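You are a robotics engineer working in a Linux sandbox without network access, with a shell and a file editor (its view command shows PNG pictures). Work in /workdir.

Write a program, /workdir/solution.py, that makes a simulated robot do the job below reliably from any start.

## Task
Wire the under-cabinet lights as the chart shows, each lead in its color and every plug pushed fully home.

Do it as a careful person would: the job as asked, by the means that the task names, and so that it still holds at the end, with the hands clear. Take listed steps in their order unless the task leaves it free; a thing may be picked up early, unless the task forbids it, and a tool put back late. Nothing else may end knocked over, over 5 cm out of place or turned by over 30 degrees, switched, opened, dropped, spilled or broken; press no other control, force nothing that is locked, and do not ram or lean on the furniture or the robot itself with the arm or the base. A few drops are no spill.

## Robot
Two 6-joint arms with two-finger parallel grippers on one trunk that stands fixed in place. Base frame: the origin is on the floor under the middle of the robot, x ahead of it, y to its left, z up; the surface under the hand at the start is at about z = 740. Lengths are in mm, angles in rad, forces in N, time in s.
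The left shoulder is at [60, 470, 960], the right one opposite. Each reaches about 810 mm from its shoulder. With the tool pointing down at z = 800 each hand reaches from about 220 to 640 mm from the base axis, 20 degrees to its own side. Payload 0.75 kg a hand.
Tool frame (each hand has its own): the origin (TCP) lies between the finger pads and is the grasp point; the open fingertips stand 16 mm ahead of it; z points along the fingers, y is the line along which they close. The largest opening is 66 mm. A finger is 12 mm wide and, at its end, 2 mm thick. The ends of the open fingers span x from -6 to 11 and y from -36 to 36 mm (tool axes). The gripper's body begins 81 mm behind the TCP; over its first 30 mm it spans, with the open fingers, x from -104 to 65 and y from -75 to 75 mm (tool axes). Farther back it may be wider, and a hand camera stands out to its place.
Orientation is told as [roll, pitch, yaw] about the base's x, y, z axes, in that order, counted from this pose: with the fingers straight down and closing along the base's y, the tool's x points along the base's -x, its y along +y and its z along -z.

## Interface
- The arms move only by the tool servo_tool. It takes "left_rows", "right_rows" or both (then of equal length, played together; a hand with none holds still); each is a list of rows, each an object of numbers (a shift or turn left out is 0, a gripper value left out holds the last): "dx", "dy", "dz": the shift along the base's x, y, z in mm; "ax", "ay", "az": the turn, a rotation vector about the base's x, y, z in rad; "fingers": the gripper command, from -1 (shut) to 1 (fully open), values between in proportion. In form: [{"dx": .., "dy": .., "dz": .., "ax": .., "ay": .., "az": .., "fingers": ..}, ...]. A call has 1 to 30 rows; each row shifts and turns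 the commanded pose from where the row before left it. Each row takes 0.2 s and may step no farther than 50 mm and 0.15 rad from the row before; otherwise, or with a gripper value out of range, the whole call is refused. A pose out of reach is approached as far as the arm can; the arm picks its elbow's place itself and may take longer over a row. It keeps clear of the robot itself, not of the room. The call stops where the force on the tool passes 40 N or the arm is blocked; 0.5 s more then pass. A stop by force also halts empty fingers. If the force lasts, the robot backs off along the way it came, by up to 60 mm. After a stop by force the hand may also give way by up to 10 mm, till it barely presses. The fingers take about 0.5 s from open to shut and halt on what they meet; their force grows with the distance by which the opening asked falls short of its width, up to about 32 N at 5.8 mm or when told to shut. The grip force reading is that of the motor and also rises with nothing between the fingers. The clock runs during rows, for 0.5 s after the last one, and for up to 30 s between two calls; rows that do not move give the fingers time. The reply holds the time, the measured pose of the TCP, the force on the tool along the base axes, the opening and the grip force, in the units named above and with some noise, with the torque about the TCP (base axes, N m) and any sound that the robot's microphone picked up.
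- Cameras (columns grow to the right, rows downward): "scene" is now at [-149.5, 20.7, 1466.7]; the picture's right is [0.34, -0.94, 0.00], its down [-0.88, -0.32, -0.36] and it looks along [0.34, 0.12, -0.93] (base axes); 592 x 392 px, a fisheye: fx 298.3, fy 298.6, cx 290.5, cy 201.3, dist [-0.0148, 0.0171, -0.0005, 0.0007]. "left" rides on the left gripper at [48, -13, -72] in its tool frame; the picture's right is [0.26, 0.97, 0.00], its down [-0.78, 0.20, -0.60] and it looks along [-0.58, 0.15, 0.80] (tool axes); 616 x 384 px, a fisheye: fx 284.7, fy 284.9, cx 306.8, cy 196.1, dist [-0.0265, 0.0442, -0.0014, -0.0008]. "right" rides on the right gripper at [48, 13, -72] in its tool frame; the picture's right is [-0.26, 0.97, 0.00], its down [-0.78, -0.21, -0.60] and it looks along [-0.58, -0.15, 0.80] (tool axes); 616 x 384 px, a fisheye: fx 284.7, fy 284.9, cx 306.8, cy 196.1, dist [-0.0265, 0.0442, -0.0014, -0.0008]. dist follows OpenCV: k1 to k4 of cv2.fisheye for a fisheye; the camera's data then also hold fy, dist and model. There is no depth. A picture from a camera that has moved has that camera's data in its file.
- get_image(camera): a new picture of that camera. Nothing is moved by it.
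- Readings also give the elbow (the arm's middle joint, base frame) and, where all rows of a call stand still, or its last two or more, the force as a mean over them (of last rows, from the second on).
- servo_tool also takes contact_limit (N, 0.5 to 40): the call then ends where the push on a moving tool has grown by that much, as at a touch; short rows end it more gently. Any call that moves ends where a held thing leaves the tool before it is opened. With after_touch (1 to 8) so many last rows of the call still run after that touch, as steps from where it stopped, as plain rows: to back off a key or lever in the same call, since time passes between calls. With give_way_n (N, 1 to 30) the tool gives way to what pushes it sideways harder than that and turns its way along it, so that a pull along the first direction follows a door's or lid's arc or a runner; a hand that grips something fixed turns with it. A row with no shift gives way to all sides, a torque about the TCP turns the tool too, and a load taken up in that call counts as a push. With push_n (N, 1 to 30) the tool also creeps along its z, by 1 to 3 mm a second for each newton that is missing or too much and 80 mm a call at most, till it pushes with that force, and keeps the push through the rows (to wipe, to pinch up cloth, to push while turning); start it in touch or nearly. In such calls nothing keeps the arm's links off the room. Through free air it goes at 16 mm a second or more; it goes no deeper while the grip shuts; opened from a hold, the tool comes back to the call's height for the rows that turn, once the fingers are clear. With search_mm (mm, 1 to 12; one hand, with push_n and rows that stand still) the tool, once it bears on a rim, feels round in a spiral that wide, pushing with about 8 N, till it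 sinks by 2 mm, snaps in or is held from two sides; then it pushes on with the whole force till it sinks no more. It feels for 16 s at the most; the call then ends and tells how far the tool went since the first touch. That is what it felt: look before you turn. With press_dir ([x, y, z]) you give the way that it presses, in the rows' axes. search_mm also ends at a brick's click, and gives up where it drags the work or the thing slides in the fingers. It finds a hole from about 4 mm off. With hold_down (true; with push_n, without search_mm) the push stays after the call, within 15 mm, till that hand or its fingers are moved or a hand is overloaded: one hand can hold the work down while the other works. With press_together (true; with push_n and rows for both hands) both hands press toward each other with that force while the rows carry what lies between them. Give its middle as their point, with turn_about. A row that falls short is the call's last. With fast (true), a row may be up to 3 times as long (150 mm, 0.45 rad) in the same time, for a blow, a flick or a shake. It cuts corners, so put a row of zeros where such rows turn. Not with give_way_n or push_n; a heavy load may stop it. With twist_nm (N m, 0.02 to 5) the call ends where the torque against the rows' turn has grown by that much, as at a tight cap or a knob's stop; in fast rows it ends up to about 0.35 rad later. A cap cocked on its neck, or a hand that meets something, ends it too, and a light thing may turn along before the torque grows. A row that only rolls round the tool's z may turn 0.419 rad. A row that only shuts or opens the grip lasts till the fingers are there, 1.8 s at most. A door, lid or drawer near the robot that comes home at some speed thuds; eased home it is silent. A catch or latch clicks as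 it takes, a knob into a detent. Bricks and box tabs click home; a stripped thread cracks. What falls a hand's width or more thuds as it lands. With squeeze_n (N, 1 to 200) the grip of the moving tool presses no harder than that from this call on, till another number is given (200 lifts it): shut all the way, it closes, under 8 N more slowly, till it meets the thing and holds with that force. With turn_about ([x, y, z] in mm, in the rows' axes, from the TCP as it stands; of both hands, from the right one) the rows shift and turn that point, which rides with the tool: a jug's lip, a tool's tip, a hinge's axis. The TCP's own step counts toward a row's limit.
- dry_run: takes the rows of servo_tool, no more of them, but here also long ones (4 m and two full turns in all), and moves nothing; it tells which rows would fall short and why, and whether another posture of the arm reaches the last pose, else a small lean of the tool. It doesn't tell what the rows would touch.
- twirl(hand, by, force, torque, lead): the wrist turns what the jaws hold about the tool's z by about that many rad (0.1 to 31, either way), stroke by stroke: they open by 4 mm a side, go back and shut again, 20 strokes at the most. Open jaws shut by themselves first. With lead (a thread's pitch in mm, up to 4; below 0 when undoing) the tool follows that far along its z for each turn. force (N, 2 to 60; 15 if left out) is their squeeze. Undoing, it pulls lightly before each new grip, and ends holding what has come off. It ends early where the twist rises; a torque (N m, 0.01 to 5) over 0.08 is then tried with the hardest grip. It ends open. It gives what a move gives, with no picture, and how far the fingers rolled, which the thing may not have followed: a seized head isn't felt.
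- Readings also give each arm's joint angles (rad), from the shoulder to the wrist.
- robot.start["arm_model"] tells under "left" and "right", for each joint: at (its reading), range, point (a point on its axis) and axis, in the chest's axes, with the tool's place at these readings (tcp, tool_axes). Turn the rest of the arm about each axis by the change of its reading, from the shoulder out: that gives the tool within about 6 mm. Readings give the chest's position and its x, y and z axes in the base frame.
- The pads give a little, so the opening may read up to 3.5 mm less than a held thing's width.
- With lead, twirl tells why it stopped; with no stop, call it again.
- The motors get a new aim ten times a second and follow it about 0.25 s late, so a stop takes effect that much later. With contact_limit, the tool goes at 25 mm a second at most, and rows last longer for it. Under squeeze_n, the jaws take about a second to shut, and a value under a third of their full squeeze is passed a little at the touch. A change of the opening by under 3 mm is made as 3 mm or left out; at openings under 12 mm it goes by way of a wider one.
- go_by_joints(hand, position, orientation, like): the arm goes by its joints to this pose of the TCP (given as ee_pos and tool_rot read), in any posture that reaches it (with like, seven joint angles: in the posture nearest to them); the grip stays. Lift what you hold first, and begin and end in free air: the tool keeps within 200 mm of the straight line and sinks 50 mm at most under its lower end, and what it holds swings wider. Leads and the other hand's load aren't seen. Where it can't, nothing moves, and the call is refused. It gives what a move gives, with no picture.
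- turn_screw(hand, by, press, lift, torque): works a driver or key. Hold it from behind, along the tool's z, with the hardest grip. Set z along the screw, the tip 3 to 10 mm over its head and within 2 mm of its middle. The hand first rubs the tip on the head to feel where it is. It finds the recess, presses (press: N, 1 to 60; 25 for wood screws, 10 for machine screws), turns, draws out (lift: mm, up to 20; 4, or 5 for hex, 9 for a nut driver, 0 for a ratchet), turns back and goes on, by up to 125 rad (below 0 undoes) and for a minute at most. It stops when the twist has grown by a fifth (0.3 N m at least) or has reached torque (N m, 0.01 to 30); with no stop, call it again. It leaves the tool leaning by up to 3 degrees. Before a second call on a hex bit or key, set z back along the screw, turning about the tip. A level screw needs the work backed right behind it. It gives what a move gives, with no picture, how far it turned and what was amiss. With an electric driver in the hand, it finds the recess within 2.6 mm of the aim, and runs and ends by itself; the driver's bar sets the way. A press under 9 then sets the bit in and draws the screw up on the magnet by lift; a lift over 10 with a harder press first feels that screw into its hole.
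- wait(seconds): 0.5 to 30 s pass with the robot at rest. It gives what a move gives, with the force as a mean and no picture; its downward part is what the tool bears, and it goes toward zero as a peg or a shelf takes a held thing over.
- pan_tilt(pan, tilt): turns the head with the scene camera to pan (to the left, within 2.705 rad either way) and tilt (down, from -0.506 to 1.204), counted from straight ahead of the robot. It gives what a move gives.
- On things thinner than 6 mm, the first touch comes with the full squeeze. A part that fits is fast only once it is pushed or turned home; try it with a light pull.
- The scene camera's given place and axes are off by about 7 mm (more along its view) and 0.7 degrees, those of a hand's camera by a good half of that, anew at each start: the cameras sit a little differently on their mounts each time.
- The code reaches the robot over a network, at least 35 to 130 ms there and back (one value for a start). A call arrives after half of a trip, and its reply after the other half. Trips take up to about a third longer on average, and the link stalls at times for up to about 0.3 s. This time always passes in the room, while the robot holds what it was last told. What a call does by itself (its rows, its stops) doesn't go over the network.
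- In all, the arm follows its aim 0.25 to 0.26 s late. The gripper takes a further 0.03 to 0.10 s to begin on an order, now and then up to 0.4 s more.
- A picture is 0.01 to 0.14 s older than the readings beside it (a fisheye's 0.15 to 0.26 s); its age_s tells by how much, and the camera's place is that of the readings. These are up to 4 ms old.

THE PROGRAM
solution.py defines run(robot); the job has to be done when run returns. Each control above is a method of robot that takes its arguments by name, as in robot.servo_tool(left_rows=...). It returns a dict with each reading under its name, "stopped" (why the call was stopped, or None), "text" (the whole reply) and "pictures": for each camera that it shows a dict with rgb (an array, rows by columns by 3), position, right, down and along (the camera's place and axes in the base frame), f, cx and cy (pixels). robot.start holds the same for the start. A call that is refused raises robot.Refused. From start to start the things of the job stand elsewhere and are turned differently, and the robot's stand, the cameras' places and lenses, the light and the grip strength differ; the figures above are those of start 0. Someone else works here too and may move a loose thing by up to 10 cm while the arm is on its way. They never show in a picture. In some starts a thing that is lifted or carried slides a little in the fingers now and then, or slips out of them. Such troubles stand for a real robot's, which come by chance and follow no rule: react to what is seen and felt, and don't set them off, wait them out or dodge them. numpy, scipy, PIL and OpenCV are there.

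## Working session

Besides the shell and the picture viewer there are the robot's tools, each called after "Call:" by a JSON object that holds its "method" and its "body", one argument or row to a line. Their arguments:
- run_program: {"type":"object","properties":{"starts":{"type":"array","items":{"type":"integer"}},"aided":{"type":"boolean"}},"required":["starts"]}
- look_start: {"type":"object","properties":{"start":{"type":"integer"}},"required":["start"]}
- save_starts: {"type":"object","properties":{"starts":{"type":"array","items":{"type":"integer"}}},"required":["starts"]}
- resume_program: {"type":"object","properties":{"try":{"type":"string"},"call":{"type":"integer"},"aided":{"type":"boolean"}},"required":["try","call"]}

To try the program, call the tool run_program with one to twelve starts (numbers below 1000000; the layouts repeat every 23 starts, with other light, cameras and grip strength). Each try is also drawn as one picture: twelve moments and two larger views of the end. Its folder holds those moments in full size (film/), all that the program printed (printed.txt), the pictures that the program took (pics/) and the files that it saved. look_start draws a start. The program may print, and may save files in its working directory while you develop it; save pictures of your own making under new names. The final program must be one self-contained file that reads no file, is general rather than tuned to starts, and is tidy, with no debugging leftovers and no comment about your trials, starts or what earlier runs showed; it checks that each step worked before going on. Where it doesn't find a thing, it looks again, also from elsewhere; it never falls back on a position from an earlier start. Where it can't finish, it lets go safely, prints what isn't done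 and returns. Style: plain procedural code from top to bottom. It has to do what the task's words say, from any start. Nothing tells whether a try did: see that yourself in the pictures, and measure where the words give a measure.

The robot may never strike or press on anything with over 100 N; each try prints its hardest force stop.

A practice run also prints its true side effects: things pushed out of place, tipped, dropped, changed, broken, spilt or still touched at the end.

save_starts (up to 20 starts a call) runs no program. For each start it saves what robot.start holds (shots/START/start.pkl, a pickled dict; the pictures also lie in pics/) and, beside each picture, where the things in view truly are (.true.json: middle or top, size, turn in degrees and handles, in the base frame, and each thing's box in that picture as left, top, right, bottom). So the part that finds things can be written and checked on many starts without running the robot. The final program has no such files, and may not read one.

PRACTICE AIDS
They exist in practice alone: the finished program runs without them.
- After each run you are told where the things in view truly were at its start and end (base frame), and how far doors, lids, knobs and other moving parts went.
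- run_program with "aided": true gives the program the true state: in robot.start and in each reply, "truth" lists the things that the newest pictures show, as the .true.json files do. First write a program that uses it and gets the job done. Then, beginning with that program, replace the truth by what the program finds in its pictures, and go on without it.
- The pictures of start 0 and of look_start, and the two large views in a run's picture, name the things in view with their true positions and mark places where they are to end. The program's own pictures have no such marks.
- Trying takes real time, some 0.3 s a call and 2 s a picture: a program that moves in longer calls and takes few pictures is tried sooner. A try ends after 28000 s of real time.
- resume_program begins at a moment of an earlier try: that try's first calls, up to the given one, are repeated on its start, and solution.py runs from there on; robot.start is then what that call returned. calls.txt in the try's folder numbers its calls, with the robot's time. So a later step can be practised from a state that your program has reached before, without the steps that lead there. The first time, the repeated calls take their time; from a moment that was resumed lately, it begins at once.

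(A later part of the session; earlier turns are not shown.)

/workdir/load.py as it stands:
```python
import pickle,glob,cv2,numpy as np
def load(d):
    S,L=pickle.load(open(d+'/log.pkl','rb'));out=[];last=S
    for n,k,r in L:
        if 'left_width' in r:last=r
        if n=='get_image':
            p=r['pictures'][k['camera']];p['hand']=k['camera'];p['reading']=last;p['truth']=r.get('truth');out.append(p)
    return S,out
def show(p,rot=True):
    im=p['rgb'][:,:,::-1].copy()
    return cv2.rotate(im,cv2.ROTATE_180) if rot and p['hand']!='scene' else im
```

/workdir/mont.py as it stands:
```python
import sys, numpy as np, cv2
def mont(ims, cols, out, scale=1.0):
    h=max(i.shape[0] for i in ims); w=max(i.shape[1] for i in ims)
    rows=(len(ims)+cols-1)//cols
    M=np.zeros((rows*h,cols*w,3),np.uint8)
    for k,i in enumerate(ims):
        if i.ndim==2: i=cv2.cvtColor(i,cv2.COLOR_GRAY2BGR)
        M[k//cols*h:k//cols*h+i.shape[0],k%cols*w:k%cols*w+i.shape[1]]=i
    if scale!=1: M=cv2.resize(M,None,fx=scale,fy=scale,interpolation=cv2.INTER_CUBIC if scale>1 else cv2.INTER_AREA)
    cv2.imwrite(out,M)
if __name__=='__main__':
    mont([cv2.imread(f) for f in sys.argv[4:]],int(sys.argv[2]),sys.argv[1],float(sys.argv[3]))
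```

View /workdir/v/a.png

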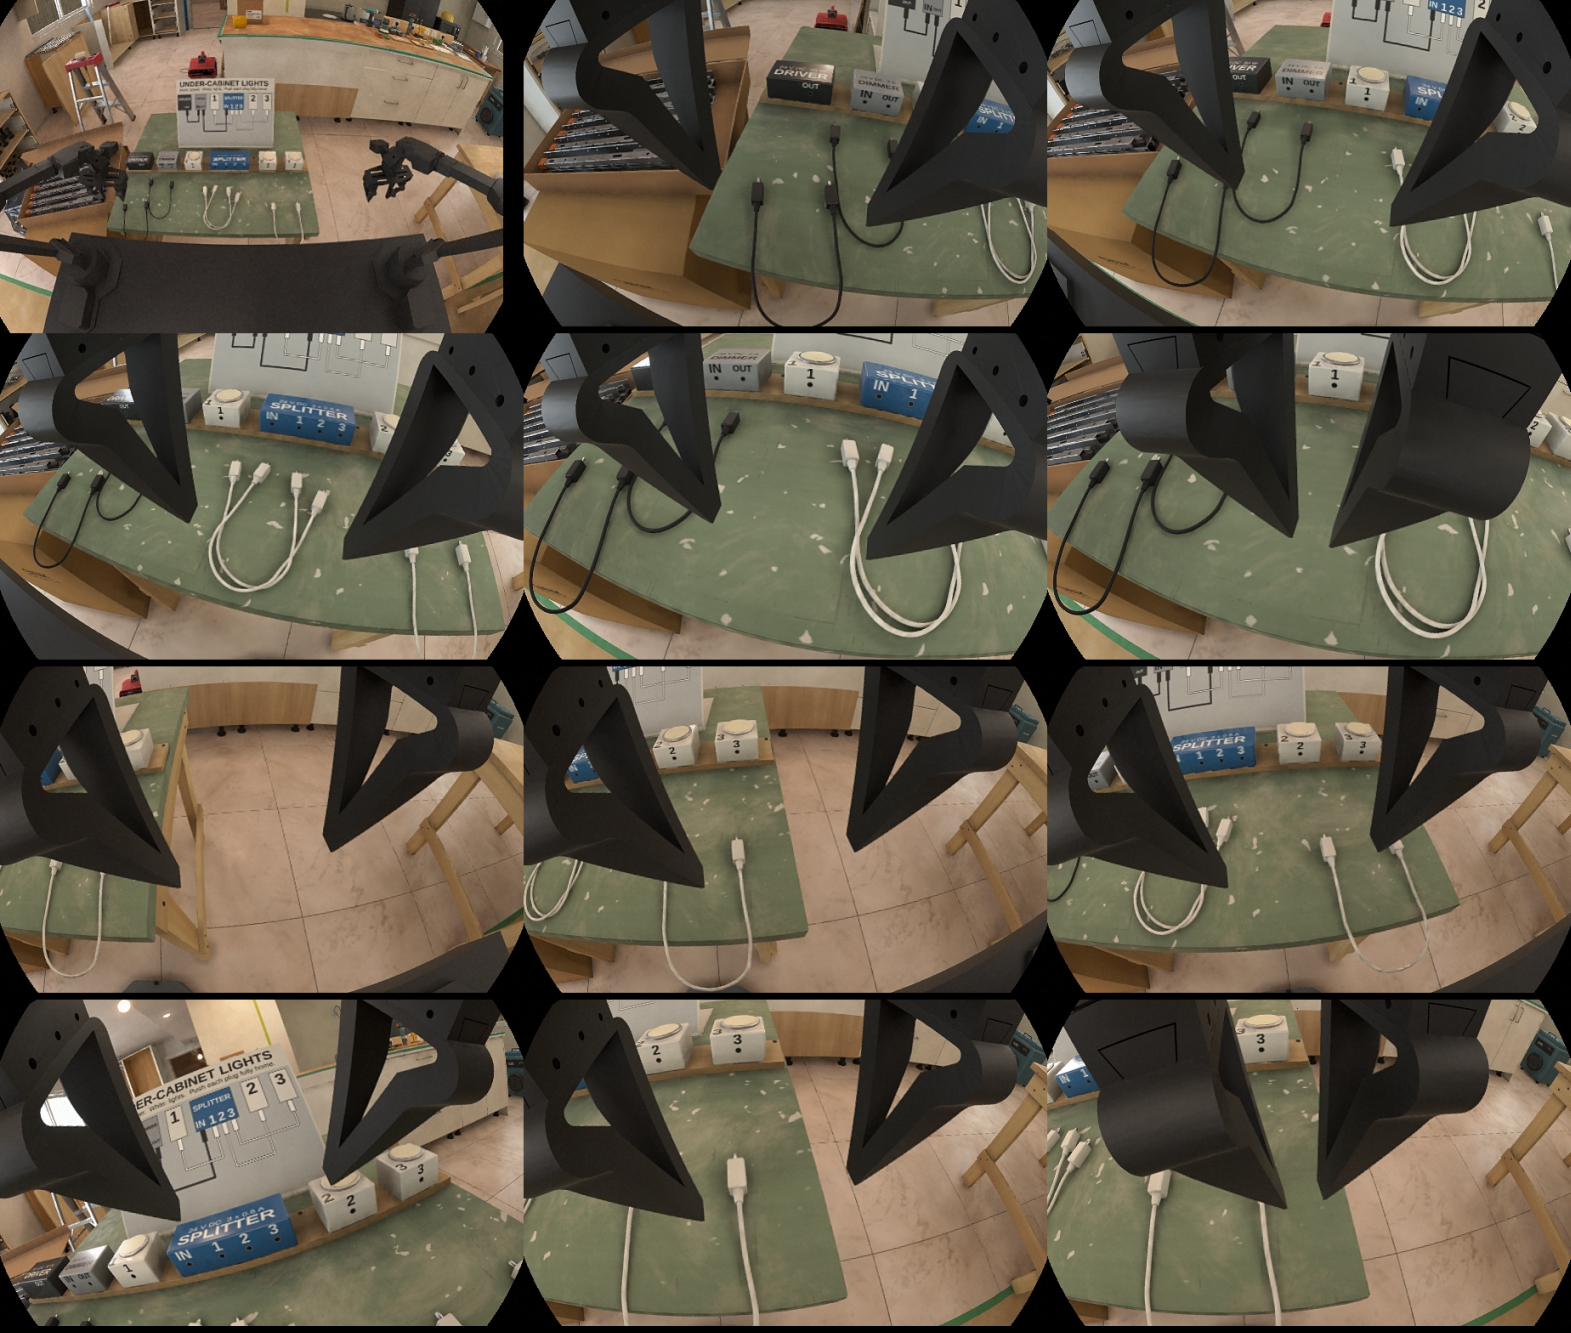

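View /workdir/v/b.png

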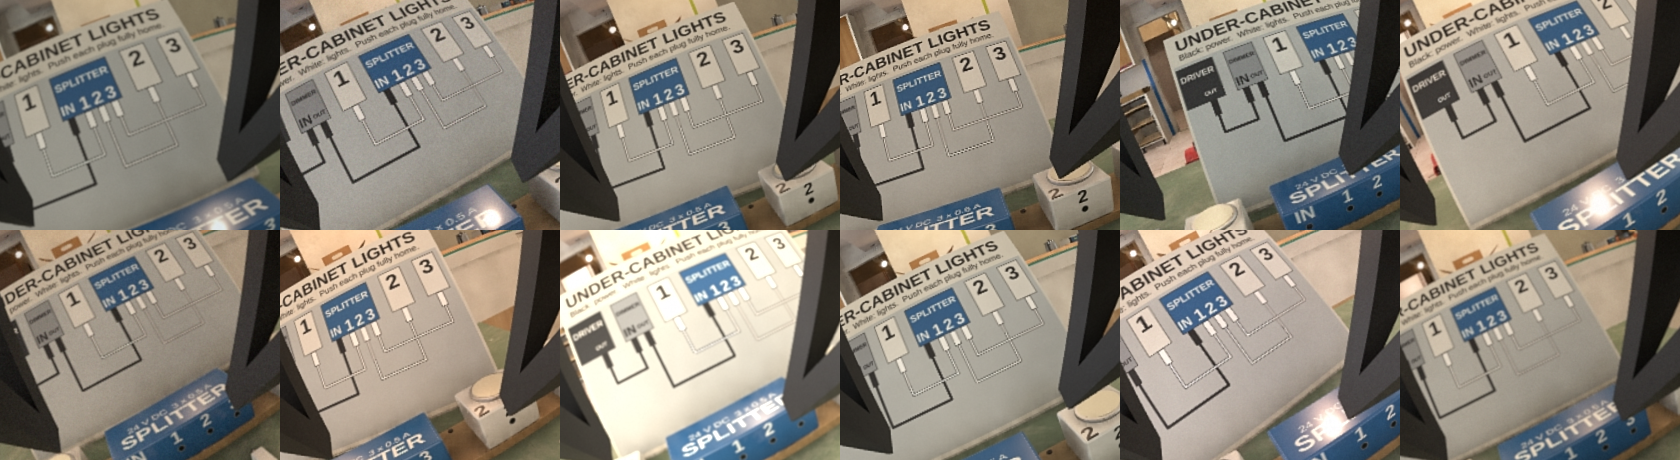

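```bash
cd /workdir; mkdir -p src
cat > src/00_head.py <<'E'
"""Wire the under-cabinet lights: find each lead, take its plugs one by one and push them into their sockets."""
import itertools

import cv2
import numpy as np

TABLE_Z = 740.0
SOCKET_Z = 772.0
UP = np.array([0.0, 0.0, 1.0])
TOOL_DOWN = np.diag([-1.0, 1.0, -1.0])
SIDE = {"left": 1, "right": -1}

# The rail's frame has its origin in the splitter's socket 1, x into the sockets, y to the left, z up.
# Each device: its right and left end, its colour, and its sockets as label: y.
DEVICES = {
    "driver": (318, 428, (35, 35, 35), {"OUT": 353}),
    "dimmer": (201, 285, (105, 105, 105), {"IN": 263, "OUT": 223}),
    "light 1": (99, 167, (165, 160, 150), {"1": 133}),
    "splitter": (-89, 65, (22, 55, 90), {"IN": 44, "1": 0, "2": -34, "3": -68}),
    "light 2": (-196, -128, (165, 160, 150), {"2": -162}),
    "light 3": (-302, -234, (165, 160, 150), {"3": -268}),
}
DEVICE_BOTTOM, DEVICE_TOP, DEVICE_DEPTH = -19.0, 25.5, 63.0
CHART = [
    ("black", ("driver", "OUT"), ("dimmer", "IN")),
    ("black", ("dimmer", "OUT"), ("splitter", "IN")),
    ("white", ("light 1", "1"), ("splitter", "1")),
    ("white", ("splitter", "2"), ("light 2", "2")),
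    ("white", ("splitter", "3"), ("light 3", "3")),
]
# Outlines of the labels over the sockets, clockwise, in mm to the right of and above the socket.
LABELS = {
    "IN": [[(-8.8, 8.9), (-8.8, 21.9), (-6.2, 21.9), (-6.2, 8.9)],
           [(-3.2, 8.9), (-3.2, 21.9), (0, 21.9), (5.8, 12.2), (5.8, 21.9), (8.2, 21.9), (8.2, 8.9), (4.9, 8.9),
            (-0.8, 18.7), (-0.8, 8.9)]],
    "OUT": [[(-13.3, 15.6), (-12.3, 19), (-8.9, 20.4), (-5.4, 19), (-4.4, 15.6), (-5.5, 12.3), (-8.9, 11), (-12.3, 12.3)],
            [(-11.4, 15.6), (-10.8, 13.3), (-8.9, 12.5), (-6.9, 13.3), (-6.3, 15.6), (-6.9, 18), (-8.9, 18.9), (-10.8, 18)],
            [(-2.9, 20.2), (-1.1, 20.2), (-1.1, 13.8), (0.9, 12.5), (2.9, 13.8), (2.9, 20.2), (4.9, 20.2), (4.9, 13.8),
             (3.7, 11.7), (1, 10.9), (-1.8, 11.7), (-2.9, 13.8)],
            [(6, 20.2), (13.4, 20.2), (13.4, 18.7), (10.6, 18.7), (10.6, 11.1), (8.8, 11.1), (8.8, 18.7), (6, 18.7)]],
    "1": [[(-4.3, 8.9), (-4.3, 10.8), (-1, 10.8), (-1, 19.7), (-4.2, 17.9), (-4.2, 19.9), (-0.9, 21.9), (1.6, 21.9),
           (1.6, 10.8), (4.6, 10.8), (4.6, 8.9)]],
    "2": [[(-4.9, 8.9), (-4.9, 10.8), (-3.4, 13.1), (0.9, 16.9), (1.6, 18.6), (-0.2, 20.1), (-2.1, 18.2), (-4.7, 18.4),
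           (-3.2, 21.3), (-0.2, 22.1), (3, 21.2), (4.2, 18.4), (3.2, 15.7), (-1.9, 11), (4.4, 11), (4.4, 8.9)]],
    "3": [[(-4.9, 12.4), (-2.3, 12.6), (-0.2, 10.8), (1.9, 12.6), (0.8, 14.3), (-1.5, 14.5), (-1.5, 16.6), (0.6, 16.9),
           (1.6, 18.4), (-0.2, 20.1), (-2.1, 18.4), (-4.7, 18.6), (-3.2, 21.3), (-0.2, 22.1), (3, 21.3), (4.2, 18.7),
           (2.1, 15.6), (4.6, 12.5), (3.3, 9.6), (-0.2, 8.6), (-3.5, 9.6)]],
}
E
cat > src/10_geom.py <<'E'


# ---------------------------------------------------------------- geometry

def unit(v):
    v = np.asarray(v, float)
    return v / (np.linalg.norm(v, axis=-1, keepdims=True) + 1e-12)


def turn(vector):
    return cv2.Rodrigues(np.array(vector, float))[0]


def turn_of(matrix):
    """The rotation vector of a rotation by less than half a turn."""
    axis = np.array([matrix[2, 1] - matrix[1, 2], matrix[0, 2] - matrix[2, 0], matrix[1, 0] - matrix[0, 1]]) / 2
    return unit(axis) * np.arctan2(np.linalg.norm(axis), (np.trace(matrix) - 1) / 2)


def frame(position=(0, 0, 0), rotation=np.eye(3)):
    pose = np.eye(4)
    pose[:3, :3], pose[:3, 3] = rotation, position
    return pose


def offset(six):
    return frame(six[:3], turn(six[3:]))


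def posed(position, yaw=0.0, roll=0.0, pitch=0.0):
    """A frame turned by yaw, then rolled about its x, then with its x raised by pitch."""
    return frame(position, turn([0, 0, yaw]) @ turn([roll, 0, 0]) @ turn([0, -pitch, 0]))


def inverse(pose):
    return frame(-pose[:3, 3] @ pose[:3, :3], pose[:3, :3].T)


def apply(pose, points):
    return np.asarray(points, float) @ pose[:3, :3].T + pose[:3, 3]


def difference(goal, pose):
    return np.r_[goal[:3, 3] - pose[:3, 3], turn_of(goal[:3, :3] @ pose[:3, :3].T)]


def shifted(pose, shift):
    return frame(pose[:3, 3] + shift, pose[:3, :3])


def wrapped(angle):
    return (angle + np.pi) % (2 * np.pi) - np.pi


def squared(matrix):
    u, _, v = np.linalg.svd(matrix)
    return u @ v


def camera_frame(picture):
    return frame(picture["position"], squared(np.array([picture["right"], picture["down"], picture["along"]]).T))


def project(picture, points):
    """Pixels of points given in the camera's frame."""
    radius = np.hypot(points[..., 0], points[..., 1]) + 1e-9
    angle = np.arctan2(radius, points[..., 2])
    k, a2 = picture["dist"], np.minimum(angle, 1.5) ** 2
    scale = angle * (1 + a2 * (k[0] + a2 * (k[1] + a2 * (k[2] + a2 * k[3])))) / radius
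    return np.stack([picture["cx"] + picture["f"] * scale * points[..., 0],
                     picture["cy"] + picture["fy"] * scale * points[..., 1]], -1)


def sample(image, pixels):
    """The image's values at an array of pixels of shape (rows, columns, 2); zero outside."""
    return cv2.remap(image, pixels.astype(np.float32), None, cv2.INTER_LINEAR)
E
cat > src/20_edges.py <<'E'


# ---------------------------------------------------------------- edge models and their fit to a picture
# An edge model has one row a point: place (3), tangent (3), outward direction (3), radius, the least cosine between
# the outward direction and the silhouette's, the colour step on going outward (3), and a weight.

def edge(start, end, outward, step, spacing, radius=0.0, cosine=-1.0, weight=1.0):
    start, end = np.array(start, float), np.array(end, float)
    count = max(1, round(np.linalg.norm(end - start) / spacing))
    points = start + (end - start) * ((np.arange(count) + 0.5) / count)[:, None]
    rest = np.r_[unit(end - start), unit(outward), radius, cosine, unit(step), weight]
    return np.c_[points, np.tile(rest, (count, 1))]


def box_edges(low, high, radius, spacing, style):
    """The twelve edges of a rounded box; style(outward) gives an edge's colour step and weight."""
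    low, high, edges = np.array(low) + radius, np.array(high) - radius, []
    for outward in itertools.product((-1, 0, 1), repeat=3):
        if np.abs(outward).sum() == 2:
            step, weight = style(outward)
            if weight:
                sign = np.array(outward)
                edges.append(edge(np.where(sign > 0, high, low), np.where(sign < 0, low, high), sign, step, spacing,
                                  radius, 0.72, weight))
    return edges


def printed_edges(outline, y, step, weight):
    points = [np.array([0, y - right, up]) for right, up in outline]
    return [edge(a, b, np.cross(b - a, [1, 0, 0]), step, 2.2, weight=weight)
            for a, b in zip(points, points[1:] + points[:1])]


def rail_model(labels):
    wood, bench, edges = np.array([125, 92, 58]), np.array([85, 98, 70]), []
    for right, left, colour, sockets in DEVICES.values():
        def style(outward):
            if outward[2] == 1:
                return bench - colour, 0.1 * (not labels)
            return wood - colour, 0.25 * (outward[0] == -1 or outward[2] == -1)
        edges += box_edges([0, right, DEVICE_BOTTOM], [DEVICE_DEPTH, left, DEVICE_TOP], 2.0, 4.0, style)
        for label, y in sockets.items():
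            if labels:
                ink = np.ones(3) * (1 if colour[0] > 80 else -1)
                for outline in LABELS[label]:
                    edges += printed_edges(outline, y, ink, 1.0)
                hole = [(3.2 * np.sin(a), 3.2 * np.cos(a)) for a in np.arange(14) * np.pi / 7]
                edges += printed_edges(hole, y, np.ones(3), 2.0)
    edges.append(edge([-1, -316, -32], [-1, 442, -32], [0, 0, -1], [-1, 0, 0.1], 7.0, weight=0.15))
    return np.vstack(edges)


def seen_edges(picture, model, pose, mask):
    """The model's edge points in view: rows, places in the camera's frame, pixels and outward normals in the picture."""
    rotation = pose[:3, :3].T
    points, tangent, outward = apply(pose, model[:, :3]), model[:, 3:6] @ rotation, model[:, 6:9] @ rotation
    side = unit(np.cross(tangent, points))
    cosine = (side * outward).sum(1)
    side *= np.sign(cosine)[:, None]
    points = points + side * model[:, 9:10]
    pixels = project(picture, points)
    along = unit(project(picture, points + 0.1 * tangent) - pixels)
    normal = np.c_[along[:, 1], -along[:, 0]]
    normal *= np.sign(((project(picture, points + 0.1 * side) - pixels) * normal).sum(1))[:, None]
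    keep = (np.abs(cosine) > model[:, 10]) & (points[:, 2] > 0) & (sample(mask, pixels[None])[0] > 0.99)
    return model[keep], points[keep], pixels[keep], normal[keep]


def edge_offsets(picture, rows, pixels, normal, reach):
    """How far along its normal each edge lies from where it is expected, and how clear it is (0 to 1)."""
    steps = np.arange(-reach - 1.0, reach + 1.01, 0.5)
    line = pixels[:, None] + steps[None, :, None] * normal[:, None]
    sideways = np.c_[normal[:, 1], -normal[:, 0]][:, None]
    profiles = np.array([sample(picture["smooth"], line + k * sideways) for k in (-1, 0, 1)])
    slopes = profiles[:, :, 2:] - profiles[:, :, :-2]
    slope = np.einsum("nsc,nc->ns", slopes.mean(0), rows[:, 11:14])
    skew = np.abs(np.einsum("nsc,nc->ns", (profiles[2] - profiles[0])[:, 1:-1], rows[:, 11:14])) / 2
    steps = steps[2:-2]
    middle, before, after = slope[:, 1:-1], slope[:, :-2], slope[:, 2:]
    peak = (middle >= before) & (middle > after) & (middle > 1.5 * skew[:, 1:-1])
    merit = peak * np.sqrt(middle.clip(0)) * np.exp(-0.7 * (steps / reach) ** 2)
    index = np.arange(len(rows)), merit.argmax(1)
    fine = (before - after)[index] / np.minimum(2 * (before + after - 2 * middle)[index], -1e-6)
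    clear = peak[index] * np.clip(middle[index] / picture["faint"] - 0.5, 0, 1)
    return steps[index[1]] + 0.5 * fine.clip(-0.5, 0.5), clear


def pose_slopes(place, state):
    """The pose that place gives for the state, and its change with each entry of the state."""
    pose = place(state)
    return pose, np.array([difference(place(state + step), pose) for step in np.eye(len(state)) * 1e-5]).T / 1e-5


def fit(picture, model, place, prior, spread, mask, state=None, reaches=(5, 4, 3, 2, 2, 1.5)):
    """Adjusts a state until the model, at place(state) in the camera's frame, lies on the picture's edges.

    Returns the state, its covariance, the weight of the edges found and their share of those in view."""
    state = np.array(prior if state is None else state, float)
    knowledge, covariance, found, share = np.linalg.inv(spread), spread, 0.0, 0.0
    for reach in reaches:
        pose, slopes = pose_slopes(place, state)
        rows, points, pixels, normal = seen_edges(picture, model, pose, mask)
        if len(rows) < 6:
            return state, spread, 0.0, 0.0
        miss, clear = edge_offsets(picture, rows, pixels, normal, reach)
        push = np.stack([((project(picture, points + step) - pixels) * normal).sum(1) for step in np.eye(3) * 0.01], 1) * 100
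        jacobian = np.c_[push, np.cross(points - pose[:3, 3], push)] @ slopes
        change = np.zeros(len(state))
        for tolerance in (reach, reach / 2, reach / 3, reach / 3):
            rest = miss - jacobian @ change
            weight = clear * rows[:, 14] / (1 + (rest / tolerance) ** 2) ** 2
            weight = weight / (0.3 + 0.008 * weight.sum())
            covariance = np.linalg.inv(knowledge + jacobian.T @ (weight[:, None] * jacobian))
            change = covariance @ (jacobian.T @ (weight * miss) + knowledge @ (prior - state))
        state = state + change
        found = (clear * rows[:, 14] * (np.abs(miss - jacobian @ change) < 1.0)).sum()
        share = found / rows[:, 14].sum()
    return state, covariance, found, share


def likely_states(picture, model, place, prior, spread, mask, reach, count):
    """Slides the model over the picture, a little turned and scaled as the spread allows; the best few states."""
    pose, slopes = pose_slopes(place, prior)
    rows, points, pixels, normal = seen_edges(picture, model, pose, mask)
    if len(rows) < 6:
        return [prior]
    pick = slice(None, None, 1 + len(rows) // 220)
    rows, points, pixels, normal = rows[pick], points[pick], pixels[pick], normal[pick]
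    push = np.stack([project(picture, points + step) - pixels for step in np.eye(3) * 0.01], 2) * 100
    flow = np.concatenate([push, np.cross((points - pose[:3, 3])[:, None], push)], 2) @ slopes
    root = np.linalg.cholesky(spread)
    mean_flow = flow.mean(0) @ root
    slide = root @ np.linalg.pinv(mean_flow)
    still = root @ (np.eye(len(prior)) - np.linalg.pinv(mean_flow) @ mean_flow)
    _, sizes, modes = np.linalg.svd(flow.reshape(-1, len(prior)) @ still / np.sqrt(len(rows)), full_matrices=False)
    levels = [np.linspace(-1.8, 1.8, 2 * n + 1) if n else [0] for n in np.minimum(sizes[:2] / 1.5, (4, 2)[:len(sizes)]).astype(int)]
    margin, options = reach + 2, []
    blurred = cv2.GaussianBlur(picture["smooth"], (0, 0), 1.0)
    gradient = np.dstack([cv2.Sobel(blurred, -1, 1, 0), cv2.Sobel(blurred, -1, 0, 1)]) * mask[..., None] / (8 * picture["faint"])
    gradient = np.pad(gradient, ((margin, margin), (margin, margin), (0, 0)))
    filters = (normal[:, :, None] * rows[:, None, 11:14]).reshape(-1, 6).astype(np.float32)
    grid = np.stack(np.meshgrid(*[np.arange(-reach, reach + 1)] * 2), -1)
    penalty = np.einsum("yxi,ij,yxj->yx", grid, np.linalg.inv(mean_flow @ mean_flow.T + np.eye(2)), grid)
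    for level in itertools.product(*levels):
        state = prior + still @ (np.array(level) @ modes[:2])
        corners = np.round(pixels + flow @ (state - prior)).astype(int).clip(0, np.array(mask.shape[::-1]) - 1) + 2
        score = np.zeros(penalty.shape, np.float32)
        for (u, v), weights, weight in zip(corners, filters, np.sqrt(rows[:, 14])):
            score += np.float32(weight) * (gradient[v:v + 2 * reach + 1, u:u + 2 * reach + 1] @ weights).clip(-0.5, 1)
        score -= (0.3 * (penalty + np.sum(np.square(level)))).astype(np.float32)
        peaks = np.argwhere(score == cv2.dilate(score, np.ones((9, 9))))
        options += [(score[v, u], grid[v, u], state + slide @ grid[v, u]) for v, u in peaks]
    best = []
    for _, shift, state in sorted(options, key=lambda option: -option[0]):
        if len(best) < count and all(np.abs(shift - other).max() > 4 for other, _ in best):
            best.append((shift, state))
    return [state for _, state in best]


def search(picture, model, place, prior, spread, mask, reach, count=2):
    """As fit, for a model that may lie up to reach pixels from where the prior puts it."""
    starts = likely_states(picture, model, place, prior, spread, mask, reach, count)
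    return max((fit(picture, model, place, prior, spread, mask, state) for state in starts), key=lambda result: result[2])


def prepared(picture):
    picture = dict(picture, smooth=cv2.GaussianBlur(picture["rgb"].astype(np.float32), (0, 0), 0.6))
    picture["faint"] = max(3.0, 0.04 * float(np.percentile(picture["smooth"], 75)))
    rows, columns = np.indices(picture["rgb"].shape[:2])
    inside = np.hypot(columns - picture["cx"], rows - picture["cy"]) < 300
    inside[:4] = inside[-4:] = inside[:, :4] = inside[:, -4:] = False
    picture["inside"] = inside.astype(np.float32)
    return picture


RAIL_OUTLINE = rail_model(labels=False)
RAIL = rail_model(labels=True)
E
cat > dev.py <<'E'
import glob,pickle,time
exec(''.join(open(f).read() for f in sorted(glob.glob('/workdir/src/*.py'))))
from load import load,show
from mont import mont
np.set_printoptions(precision=2,suppress=True,linewidth=170)
def draw(p,items,s=2,rot=True,mask=None):
    im=cv2.resize(p['rgb'][:,:,::-1],None,fx=s,fy=s,interpolation=cv2.INTER_CUBIC)
    for k,(model,pose) in enumerate(items):
        rows,_,px,n=seen_edges(p,model,pose,p['inside'] if mask is None else mask)
        for u in px: cv2.circle(im,tuple(np.int32(((u+.5)*s-.5)*16)),14,[(0,0,255),(255,0,255),(0,255,255),(255,255,0)][k%4],-1,cv2.LINE_AA,4)
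    return cv2.rotate(im,cv2.ROTATE_180) if rot else im
E
cat > t1.py <<'E'
from dev import *
P,_=pickle.load(open('ba.pkl','rb'));O,B=pickle.load(open('frame.pkl','rb'))
W=frame(O,B);ims=[]
for i,p in enumerate(P):
    p=prepared(p);C=camera_frame(p)
    place=lambda x:inverse(C@offset(x))@W
    t=time.time()
    x,cov,f,s=search(p,RAIL,place,np.zeros(6),np.diag([8,8,8,.04,.04,.04])**2,p['inside']*(p['mask']>0).astype(np.float32),45,3)
    d=difference(C@offset(x),frame(*p['T']))
    print(i,round(f),round(s,2),d[:3],np.degrees(d[3:]),np.sqrt(np.diag(cov))*[1,1,1,57,57,57],round(time.time()-t,2))
    if i in(5,25): ims.append(draw(p,[(RAIL,place(x))],3)[:700,400:1500])
mont(ims,2,'v/a.png',.8)
E
python3 t1.py
```

```text
0 176 0.93 [-0.14 -0.36 -0.54] [-0.08 -0.09 -0.09] [0.89 2.53 0.56 0.71 0.27 0.15] 0.06
1 225 0.97 [-0.5  -0.32 -0.51] [-0.15 -0.21  0.06] [0.82 2.18 0.55 0.65 0.27 0.12] 0.06
2 155 0.81 [-2.23 -7.21 -2.31] [ 1.35 -0.95  1.43] [1.33 2.38 0.55 0.7  0.39 0.16] 0.07
3 186 0.93 [-0.87 -4.62 -1.39] [ 1.12 -0.44  0.82] [2.45 2.07 0.75 0.61 0.72 0.23] 0.09
4 169 0.74 [ 0.27 -0.83 -0.58] [ 0.19 -0.11  0.26] [0.9  1.3  0.51 0.55 0.38 0.17] 0.09
5 204 0.81 [-0.95 -0.38 -1.74] [-0.04 -0.91  0.03] [0.33 1.16 0.62 0.58 0.17 0.13] 0.12
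6 189 0.96 [-0.61 -0.38 -0.01] [-0.13 -0.17 -0.05] [0.59 1.33 0.69 0.55 0.29 0.1 ] 0.06
7 163 0.97 [ 0.09 -0.97  0.05] [0.03 0.1  0.08] [1.28 1.29 0.41 0.55 0.5  0.14] 0.11
8 65 0.96 [-2.66  0.74 -1.07] [ 0.64 -0.73 -0.87] [2.11 3.27 1.62 0.89 0.6  0.95] 0.05
9 67 0.9 [-1.78  1.62 -0.16] [-0.01 -0.4  -0.42] [1.23 2.1  0.93 0.61 0.35 0.51] 0.05
10 102 0.75 [ 2.04  2.67 -0.88] [-0.36  0.35 -0.76] [1.59 1.98 0.69 0.6  0.47 0.23] 0.06
11 220 0.75 [-0.04 -1.11  1.28] [0.16 0.31 0.2 ] [0.77 1.95 0.72 0.6  0.21 0.12] 0.06
12 181 0.89 [-0.11 -0.31  0.05] [ 0.08 -0.02  0.03] [0.64 1.29 0.5  0.6  0.27 0.17] 0.09
13 160 0.87 [-0.11  0.07 -0.14] [ 0.11 -0.1  -0.01] [0.35 1.   0.56 0.54 0.18 0.14] 0.14
14 64 0.91 [-0.88  1.23 -0.03] [ 0.02 -0.24 -0.38] [0.67 1.04 0.61 0.46 0.26 0.28] 0.06
15 62 0.93 [-1.85  0.34 -1.03] [ 0.38 -0.86 -0.31] [1.16 1.68 0.67 0.69 0.44 0.65] 0.06
16 35 0.34 [-22.63  -9.95   3.52] [-1.38  5.16 -2.29] [4.99 3.76 3.21 0.94 1.3  0.2 ] 0.03
17 94 0.89 [-2.05 -2.69  0.92] [ 0.78 -0.07 -0.1 ] [1.46 2.65 1.09 0.74 0.41 0.37] 0.06
18 198 0.98 [-1.01  0.2  -0.78] [-0.15 -0.32 -0.18] [1.9  2.59 0.6  0.71 0.53 0.2 ] 0.05
19 216 0.97 [-1.32 -1.11 -1.68] [ 0.09 -0.58  0.15] [1.48 2.65 0.44 0.74 0.41 0.16] 0.07
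20 142 0.92 [-1.02 -1.57 -1.08] [ 0.24 -0.39  0.22] [2.22 2.5  0.47 0.7  0.61 0.14] 0.05
21 217 0.79 [ 0.44  1.72 -2.1 ] [-0.37 -0.34 -0.48] [1.2  1.99 0.58 0.57 0.36 0.11] 0.05
22 228 0.93 [ 0.04 -0.47 -0.23] [ 0.12 -0.09  0.09] [0.81 1.22 0.22 0.54 0.38 0.08] 0.12
23 65 0.87 [-0.86 -0.09 -1.78] [ 0.08 -0.85 -0.16] [0.96 2.01 0.6  0.85 0.43 0.14] 0.12
24 87 0.79 [-1.44  1.95 -0.38] [-0.49 -0.49 -0.96] [1.28 1.5  0.37 0.66 0.51 0.14] 0.15
25 162 0.95 [-0.17 -0.65 -0.63] [-0.08 -0.26  0.05] [0.91 1.17 0.37 0.5  0.41 0.19] 0.09
26 114 0.95 [ 0.05 -1.07  0.25] [0.08 0.17 0.03] [1.11 1.66 0.73 0.76 0.48 0.12] 0.07
27 10 0.85 [-10.62   0.97  12.02] [-1.32  0.9  -1.28] [2.89 3.97 5.63 1.61 1.09 0.41] 0.07
28 7 0.5 [-2.38  2.03 -3.49] [ 1.48  1.27 -1.3 ] [5.29 5.91 7.63 1.44 1.2  0.33] 0.04
29 67 0.38 [-1.66 -0.14 -1.46] [ 4.44 -0.9  -4.29] [1.83 3.41 2.19 0.98 0.55 0.16] 0.12
30 94 0.93 [-1.56  0.6  -0.49] [ 0.02 -0.38 -0.05] [1.47 2.32 0.58 0.67 0.39 0.13] 0.08
31 151 0.81 [0.09 1.38 0.3 ] [-0.1   0.11 -0.17] [0.85 2.26 0.66 0.65 0.21 0.08] 0.09
32 308 0.71 [1.99 0.52 2.22] [-0.03  0.98 -0.17] [0.98 2.16 0.69 0.65 0.27 0.05] 0.11
33 266 0.66 [ 2.47 -0.08  2.51] [ 0.07  1.11 -0.12] [1.21 2.13 0.73 0.63 0.33 0.11] 0.11
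34 258 0.89 [ 0.48 -0.23  0.47] [ 0.04  0.3  -0.06] [0.7  1.09 0.3  0.53 0.32 0.07] 0.15
35 179 0.86 [-0.07  0.05 -0.64] [-0.02 -0.29  0.02] [0.51 1.11 0.42 0.54 0.24 0.05] 0.11
36 179 0.77 [-0.42  0.58 -0.45] [ 0.   -0.29 -0.08] [0.36 1.01 0.14 0.46 0.12 0.07] 0.13
37 128 0.81 [-2.35  0.1  -2.49] [ 0.15 -1.53  0.01] [0.37 1.27 0.27 0.58 0.13 0.11] 0.1
38 64 0.87 [-0.52 -0.58 -0.67] [ 0.31 -0.39  0.23] [0.61 1.56 0.89 0.74 0.3  0.1 ] 0.12
39 10 0.42 [-5.44 -2.15  6.04] [0.48 0.75 0.23] [2.7  3.95 6.33 1.6  0.87 0.35] 0.05
```

View /workdir/v/a.png

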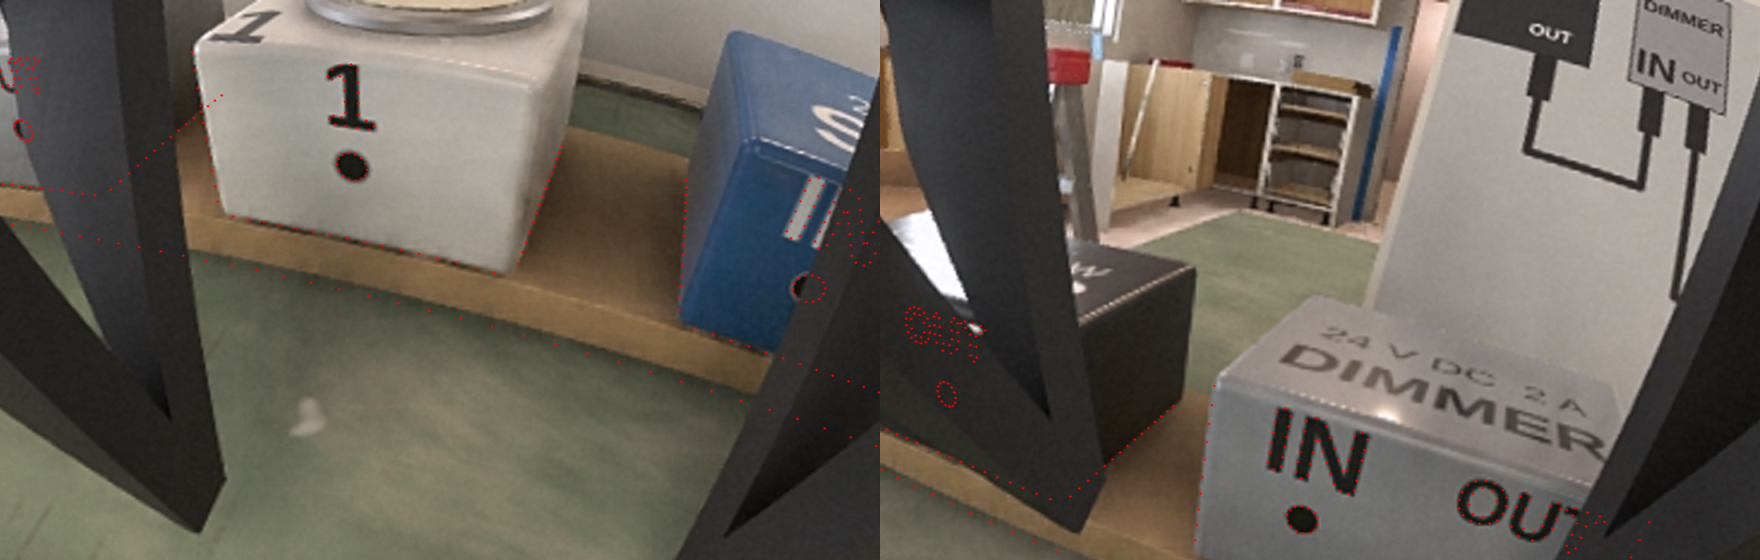

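```bash
cd /workdir; ls; cat src/00_head.py src/10_geom.py
```

```text
ana1.py
ana2.py
ana3.py
ana4.py
ba.pkl
ba.py
cam.py
ctl.py
dev.py
exp1.py
exp2.py
exp3.py
exp4.py
exp_head.py
frame.pkl
kin.py
load.py
mont.py
mos.py
mos2.py
mos3.py
pics
plot.py
runs
shots
solution.py
src
start0
t1.py
v
"""Wire the under-cabinet lights: find each lead, take its plugs one by one and push them into their sockets."""
import itertools

import cv2
import numpy as np

TABLE_Z = 740.0
SOCKET_Z = 772.0
UP = np.array([0.0, 0.0, 1.0])
TOOL_DOWN = np.diag([-1.0, 1.0, -1.0])
SIDE = {"left": 1, "right": -1}

# The rail's frame has its origin in the splitter's socket 1, x into the sockets, y to the left, z up.
# Each device: its right and left end, its colour, and its sockets as label: y.
DEVICES = {
    "driver": (318, 428, (35, 35, 35), {"OUT": 353}),
    "dimmer": (201, 285, (105, 105, 105), {"IN": 263, "OUT": 223}),
    "light 1": (99, 167, (165, 160, 150), {"1": 133}),
    "splitter": (-89, 65, (22, 55, 90), {"IN": 44, "1": 0, "2": -34, "3": -68}),
    "light 2": (-196, -128, (165, 160, 150), {"2": -162}),
    "light 3": (-302, -234, (165, 160, 150), {"3": -268}),
}
DEVICE_BOTTOM, DEVICE_TOP, DEVICE_DEPTH = -19.0, 25.5, 63.0
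CHART = [
    ("black", ("driver", "OUT"), ("dimmer", "IN")),
    ("black", ("dimmer", "OUT"), ("splitter", "IN")),
    ("white", ("light 1", "1"), ("splitter", "1")),
    ("white", ("splitter", "2"), ("light 2", "2")),
    ("white", ("splitter", "3"), ("light 3", "3")),
]
# Outlines of the labels over the sockets, clockwise, in mm to the right of and above the socket.
LABELS = {
    "IN": [[(-8.8, 8.9), (-8.8, 21.9), (-6.2, 21.9), (-6.2, 8.9)],
           [(-3.2, 8.9), (-3.2, 21.9), (0, 21.9), (5.8, 12.2), (5.8, 21.9), (8.2, 21.9), (8.2, 8.9), (4.9, 8.9),
            (-0.8, 18.7), (-0.8, 8.9)]],
    "OUT": [[(-13.3, 15.6), (-12.3, 19), (-8.9, 20.4), (-5.4, 19), (-4.4, 15.6), (-5.5, 12.3), (-8.9, 11), (-12.3, 12.3)],
            [(-11.4, 15.6), (-10.8, 13.3), (-8.9, 12.5), (-6.9, 13.3), (-6.3, 15.6), (-6.9, 18), (-8.9, 18.9), (-10.8, 18)],
            [(-2.9, 20.2), (-1.1, 20.2), (-1.1, 13.8), (0.9, 12.5), (2.9, 13.8), (2.9, 20.2), (4.9, 20.2), (4.9, 13.8),
             (3.7, 11.7), (1, 10.9), (-1.8, 11.7), (-2.9, 13.8)],
            [(6, 20.2), (13.4, 20.2), (13.4, 18.7), (10.6, 18.7), (10.6, 11.1), (8.8, 11.1), (8.8, 18.7), (6, 18.7)]],
    "1": [[(-4.3, 8.9), (-4.3, 10.8), (-1, 10.8), (-1, 19.7), (-4.2, 17.9), (-4.2, 19.9), (-0.9, 21.9), (1.6, 21.9),
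           (1.6, 10.8), (4.6, 10.8), (4.6, 8.9)]],
    "2": [[(-4.9, 8.9), (-4.9, 10.8), (-3.4, 13.1), (0.9, 16.9), (1.6, 18.6), (-0.2, 20.1), (-2.1, 18.2), (-4.7, 18.4),
           (-3.2, 21.3), (-0.2, 22.1), (3, 21.2), (4.2, 18.4), (3.2, 15.7), (-1.9, 11), (4.4, 11), (4.4, 8.9)]],
    "3": [[(-4.9, 12.4), (-2.3, 12.6), (-0.2, 10.8), (1.9, 12.6), (0.8, 14.3), (-1.5, 14.5), (-1.5, 16.6), (0.6, 16.9),
           (1.6, 18.4), (-0.2, 20.1), (-2.1, 18.4), (-4.7, 18.6), (-3.2, 21.3), (-0.2, 22.1), (3, 21.3), (4.2, 18.7),
           (2.1, 15.6), (4.6, 12.5), (3.3, 9.6), (-0.2, 8.6), (-3.5, 9.6)]],
}


# ---------------------------------------------------------------- geometry

def unit(v):
    v = np.asarray(v, float)
    return v / (np.linalg.norm(v, axis=-1, keepdims=True) + 1e-12)


def turn(vector):
    return cv2.Rodrigues(np.array(vector, float))[0]


def turn_of(matrix):
    """The rotation vector of a rotation by less than half a turn."""
    axis = np.array([matrix[2, 1] - matrix[1, 2], matrix[0, 2] - matrix[2, 0], matrix[1, 0] - matrix[0, 1]]) / 2
    return unit(axis) * np.arctan2(np.linalg.norm(axis), (np.trace(matrix) - 1) / 2)


def frame(position=(0, 0, 0), rotation=np.eye(3)):
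    pose = np.eye(4)
    pose[:3, :3], pose[:3, 3] = rotation, position
    return pose


def offset(six):
    return frame(six[:3], turn(six[3:]))


def posed(position, yaw=0.0, roll=0.0, pitch=0.0):
    """A frame turned by yaw, then rolled about its x, then with its x raised by pitch."""
    return frame(position, turn([0, 0, yaw]) @ turn([roll, 0, 0]) @ turn([0, -pitch, 0]))


def inverse(pose):
    return frame(-pose[:3, 3] @ pose[:3, :3], pose[:3, :3].T)


def apply(pose, points):
    return np.asarray(points, float) @ pose[:3, :3].T + pose[:3, 3]


def difference(goal, pose):
    return np.r_[goal[:3, 3] - pose[:3, 3], turn_of(goal[:3, :3] @ pose[:3, :3].T)]


def shifted(pose, shift):
    return frame(pose[:3, 3] + shift, pose[:3, :3])


def wrapped(angle):
    return (angle + np.pi) % (2 * np.pi) - np.pi


def squared(matrix):
    u, _, v = np.linalg.svd(matrix)
    return u @ v


def camera_frame(picture):
    return frame(picture["position"], squared(np.array([picture["right"], picture["down"], picture["along"]]).T))


def project(picture, points):
    """Pixels of points given in the camera's frame."""
    radius = np.hypot(points[..., 0], points[..., 1]) + 1e-9
    angle = np.arctan2(radius, points[..., 2])
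    k, a2 = picture["dist"], np.minimum(angle, 1.5) ** 2
    scale = angle * (1 + a2 * (k[0] + a2 * (k[1] + a2 * (k[2] + a2 * k[3])))) / radius
    return np.stack([picture["cx"] + picture["f"] * scale * points[..., 0],
                     picture["cy"] + picture["fy"] * scale * points[..., 1]], -1)


def sample(image, pixels):
    """The image's values at an array of pixels of shape (rows, columns, 2); zero outside."""
    return cv2.remap(image, pixels.astype(np.float32), None, cv2.INTER_LINEAR)
```

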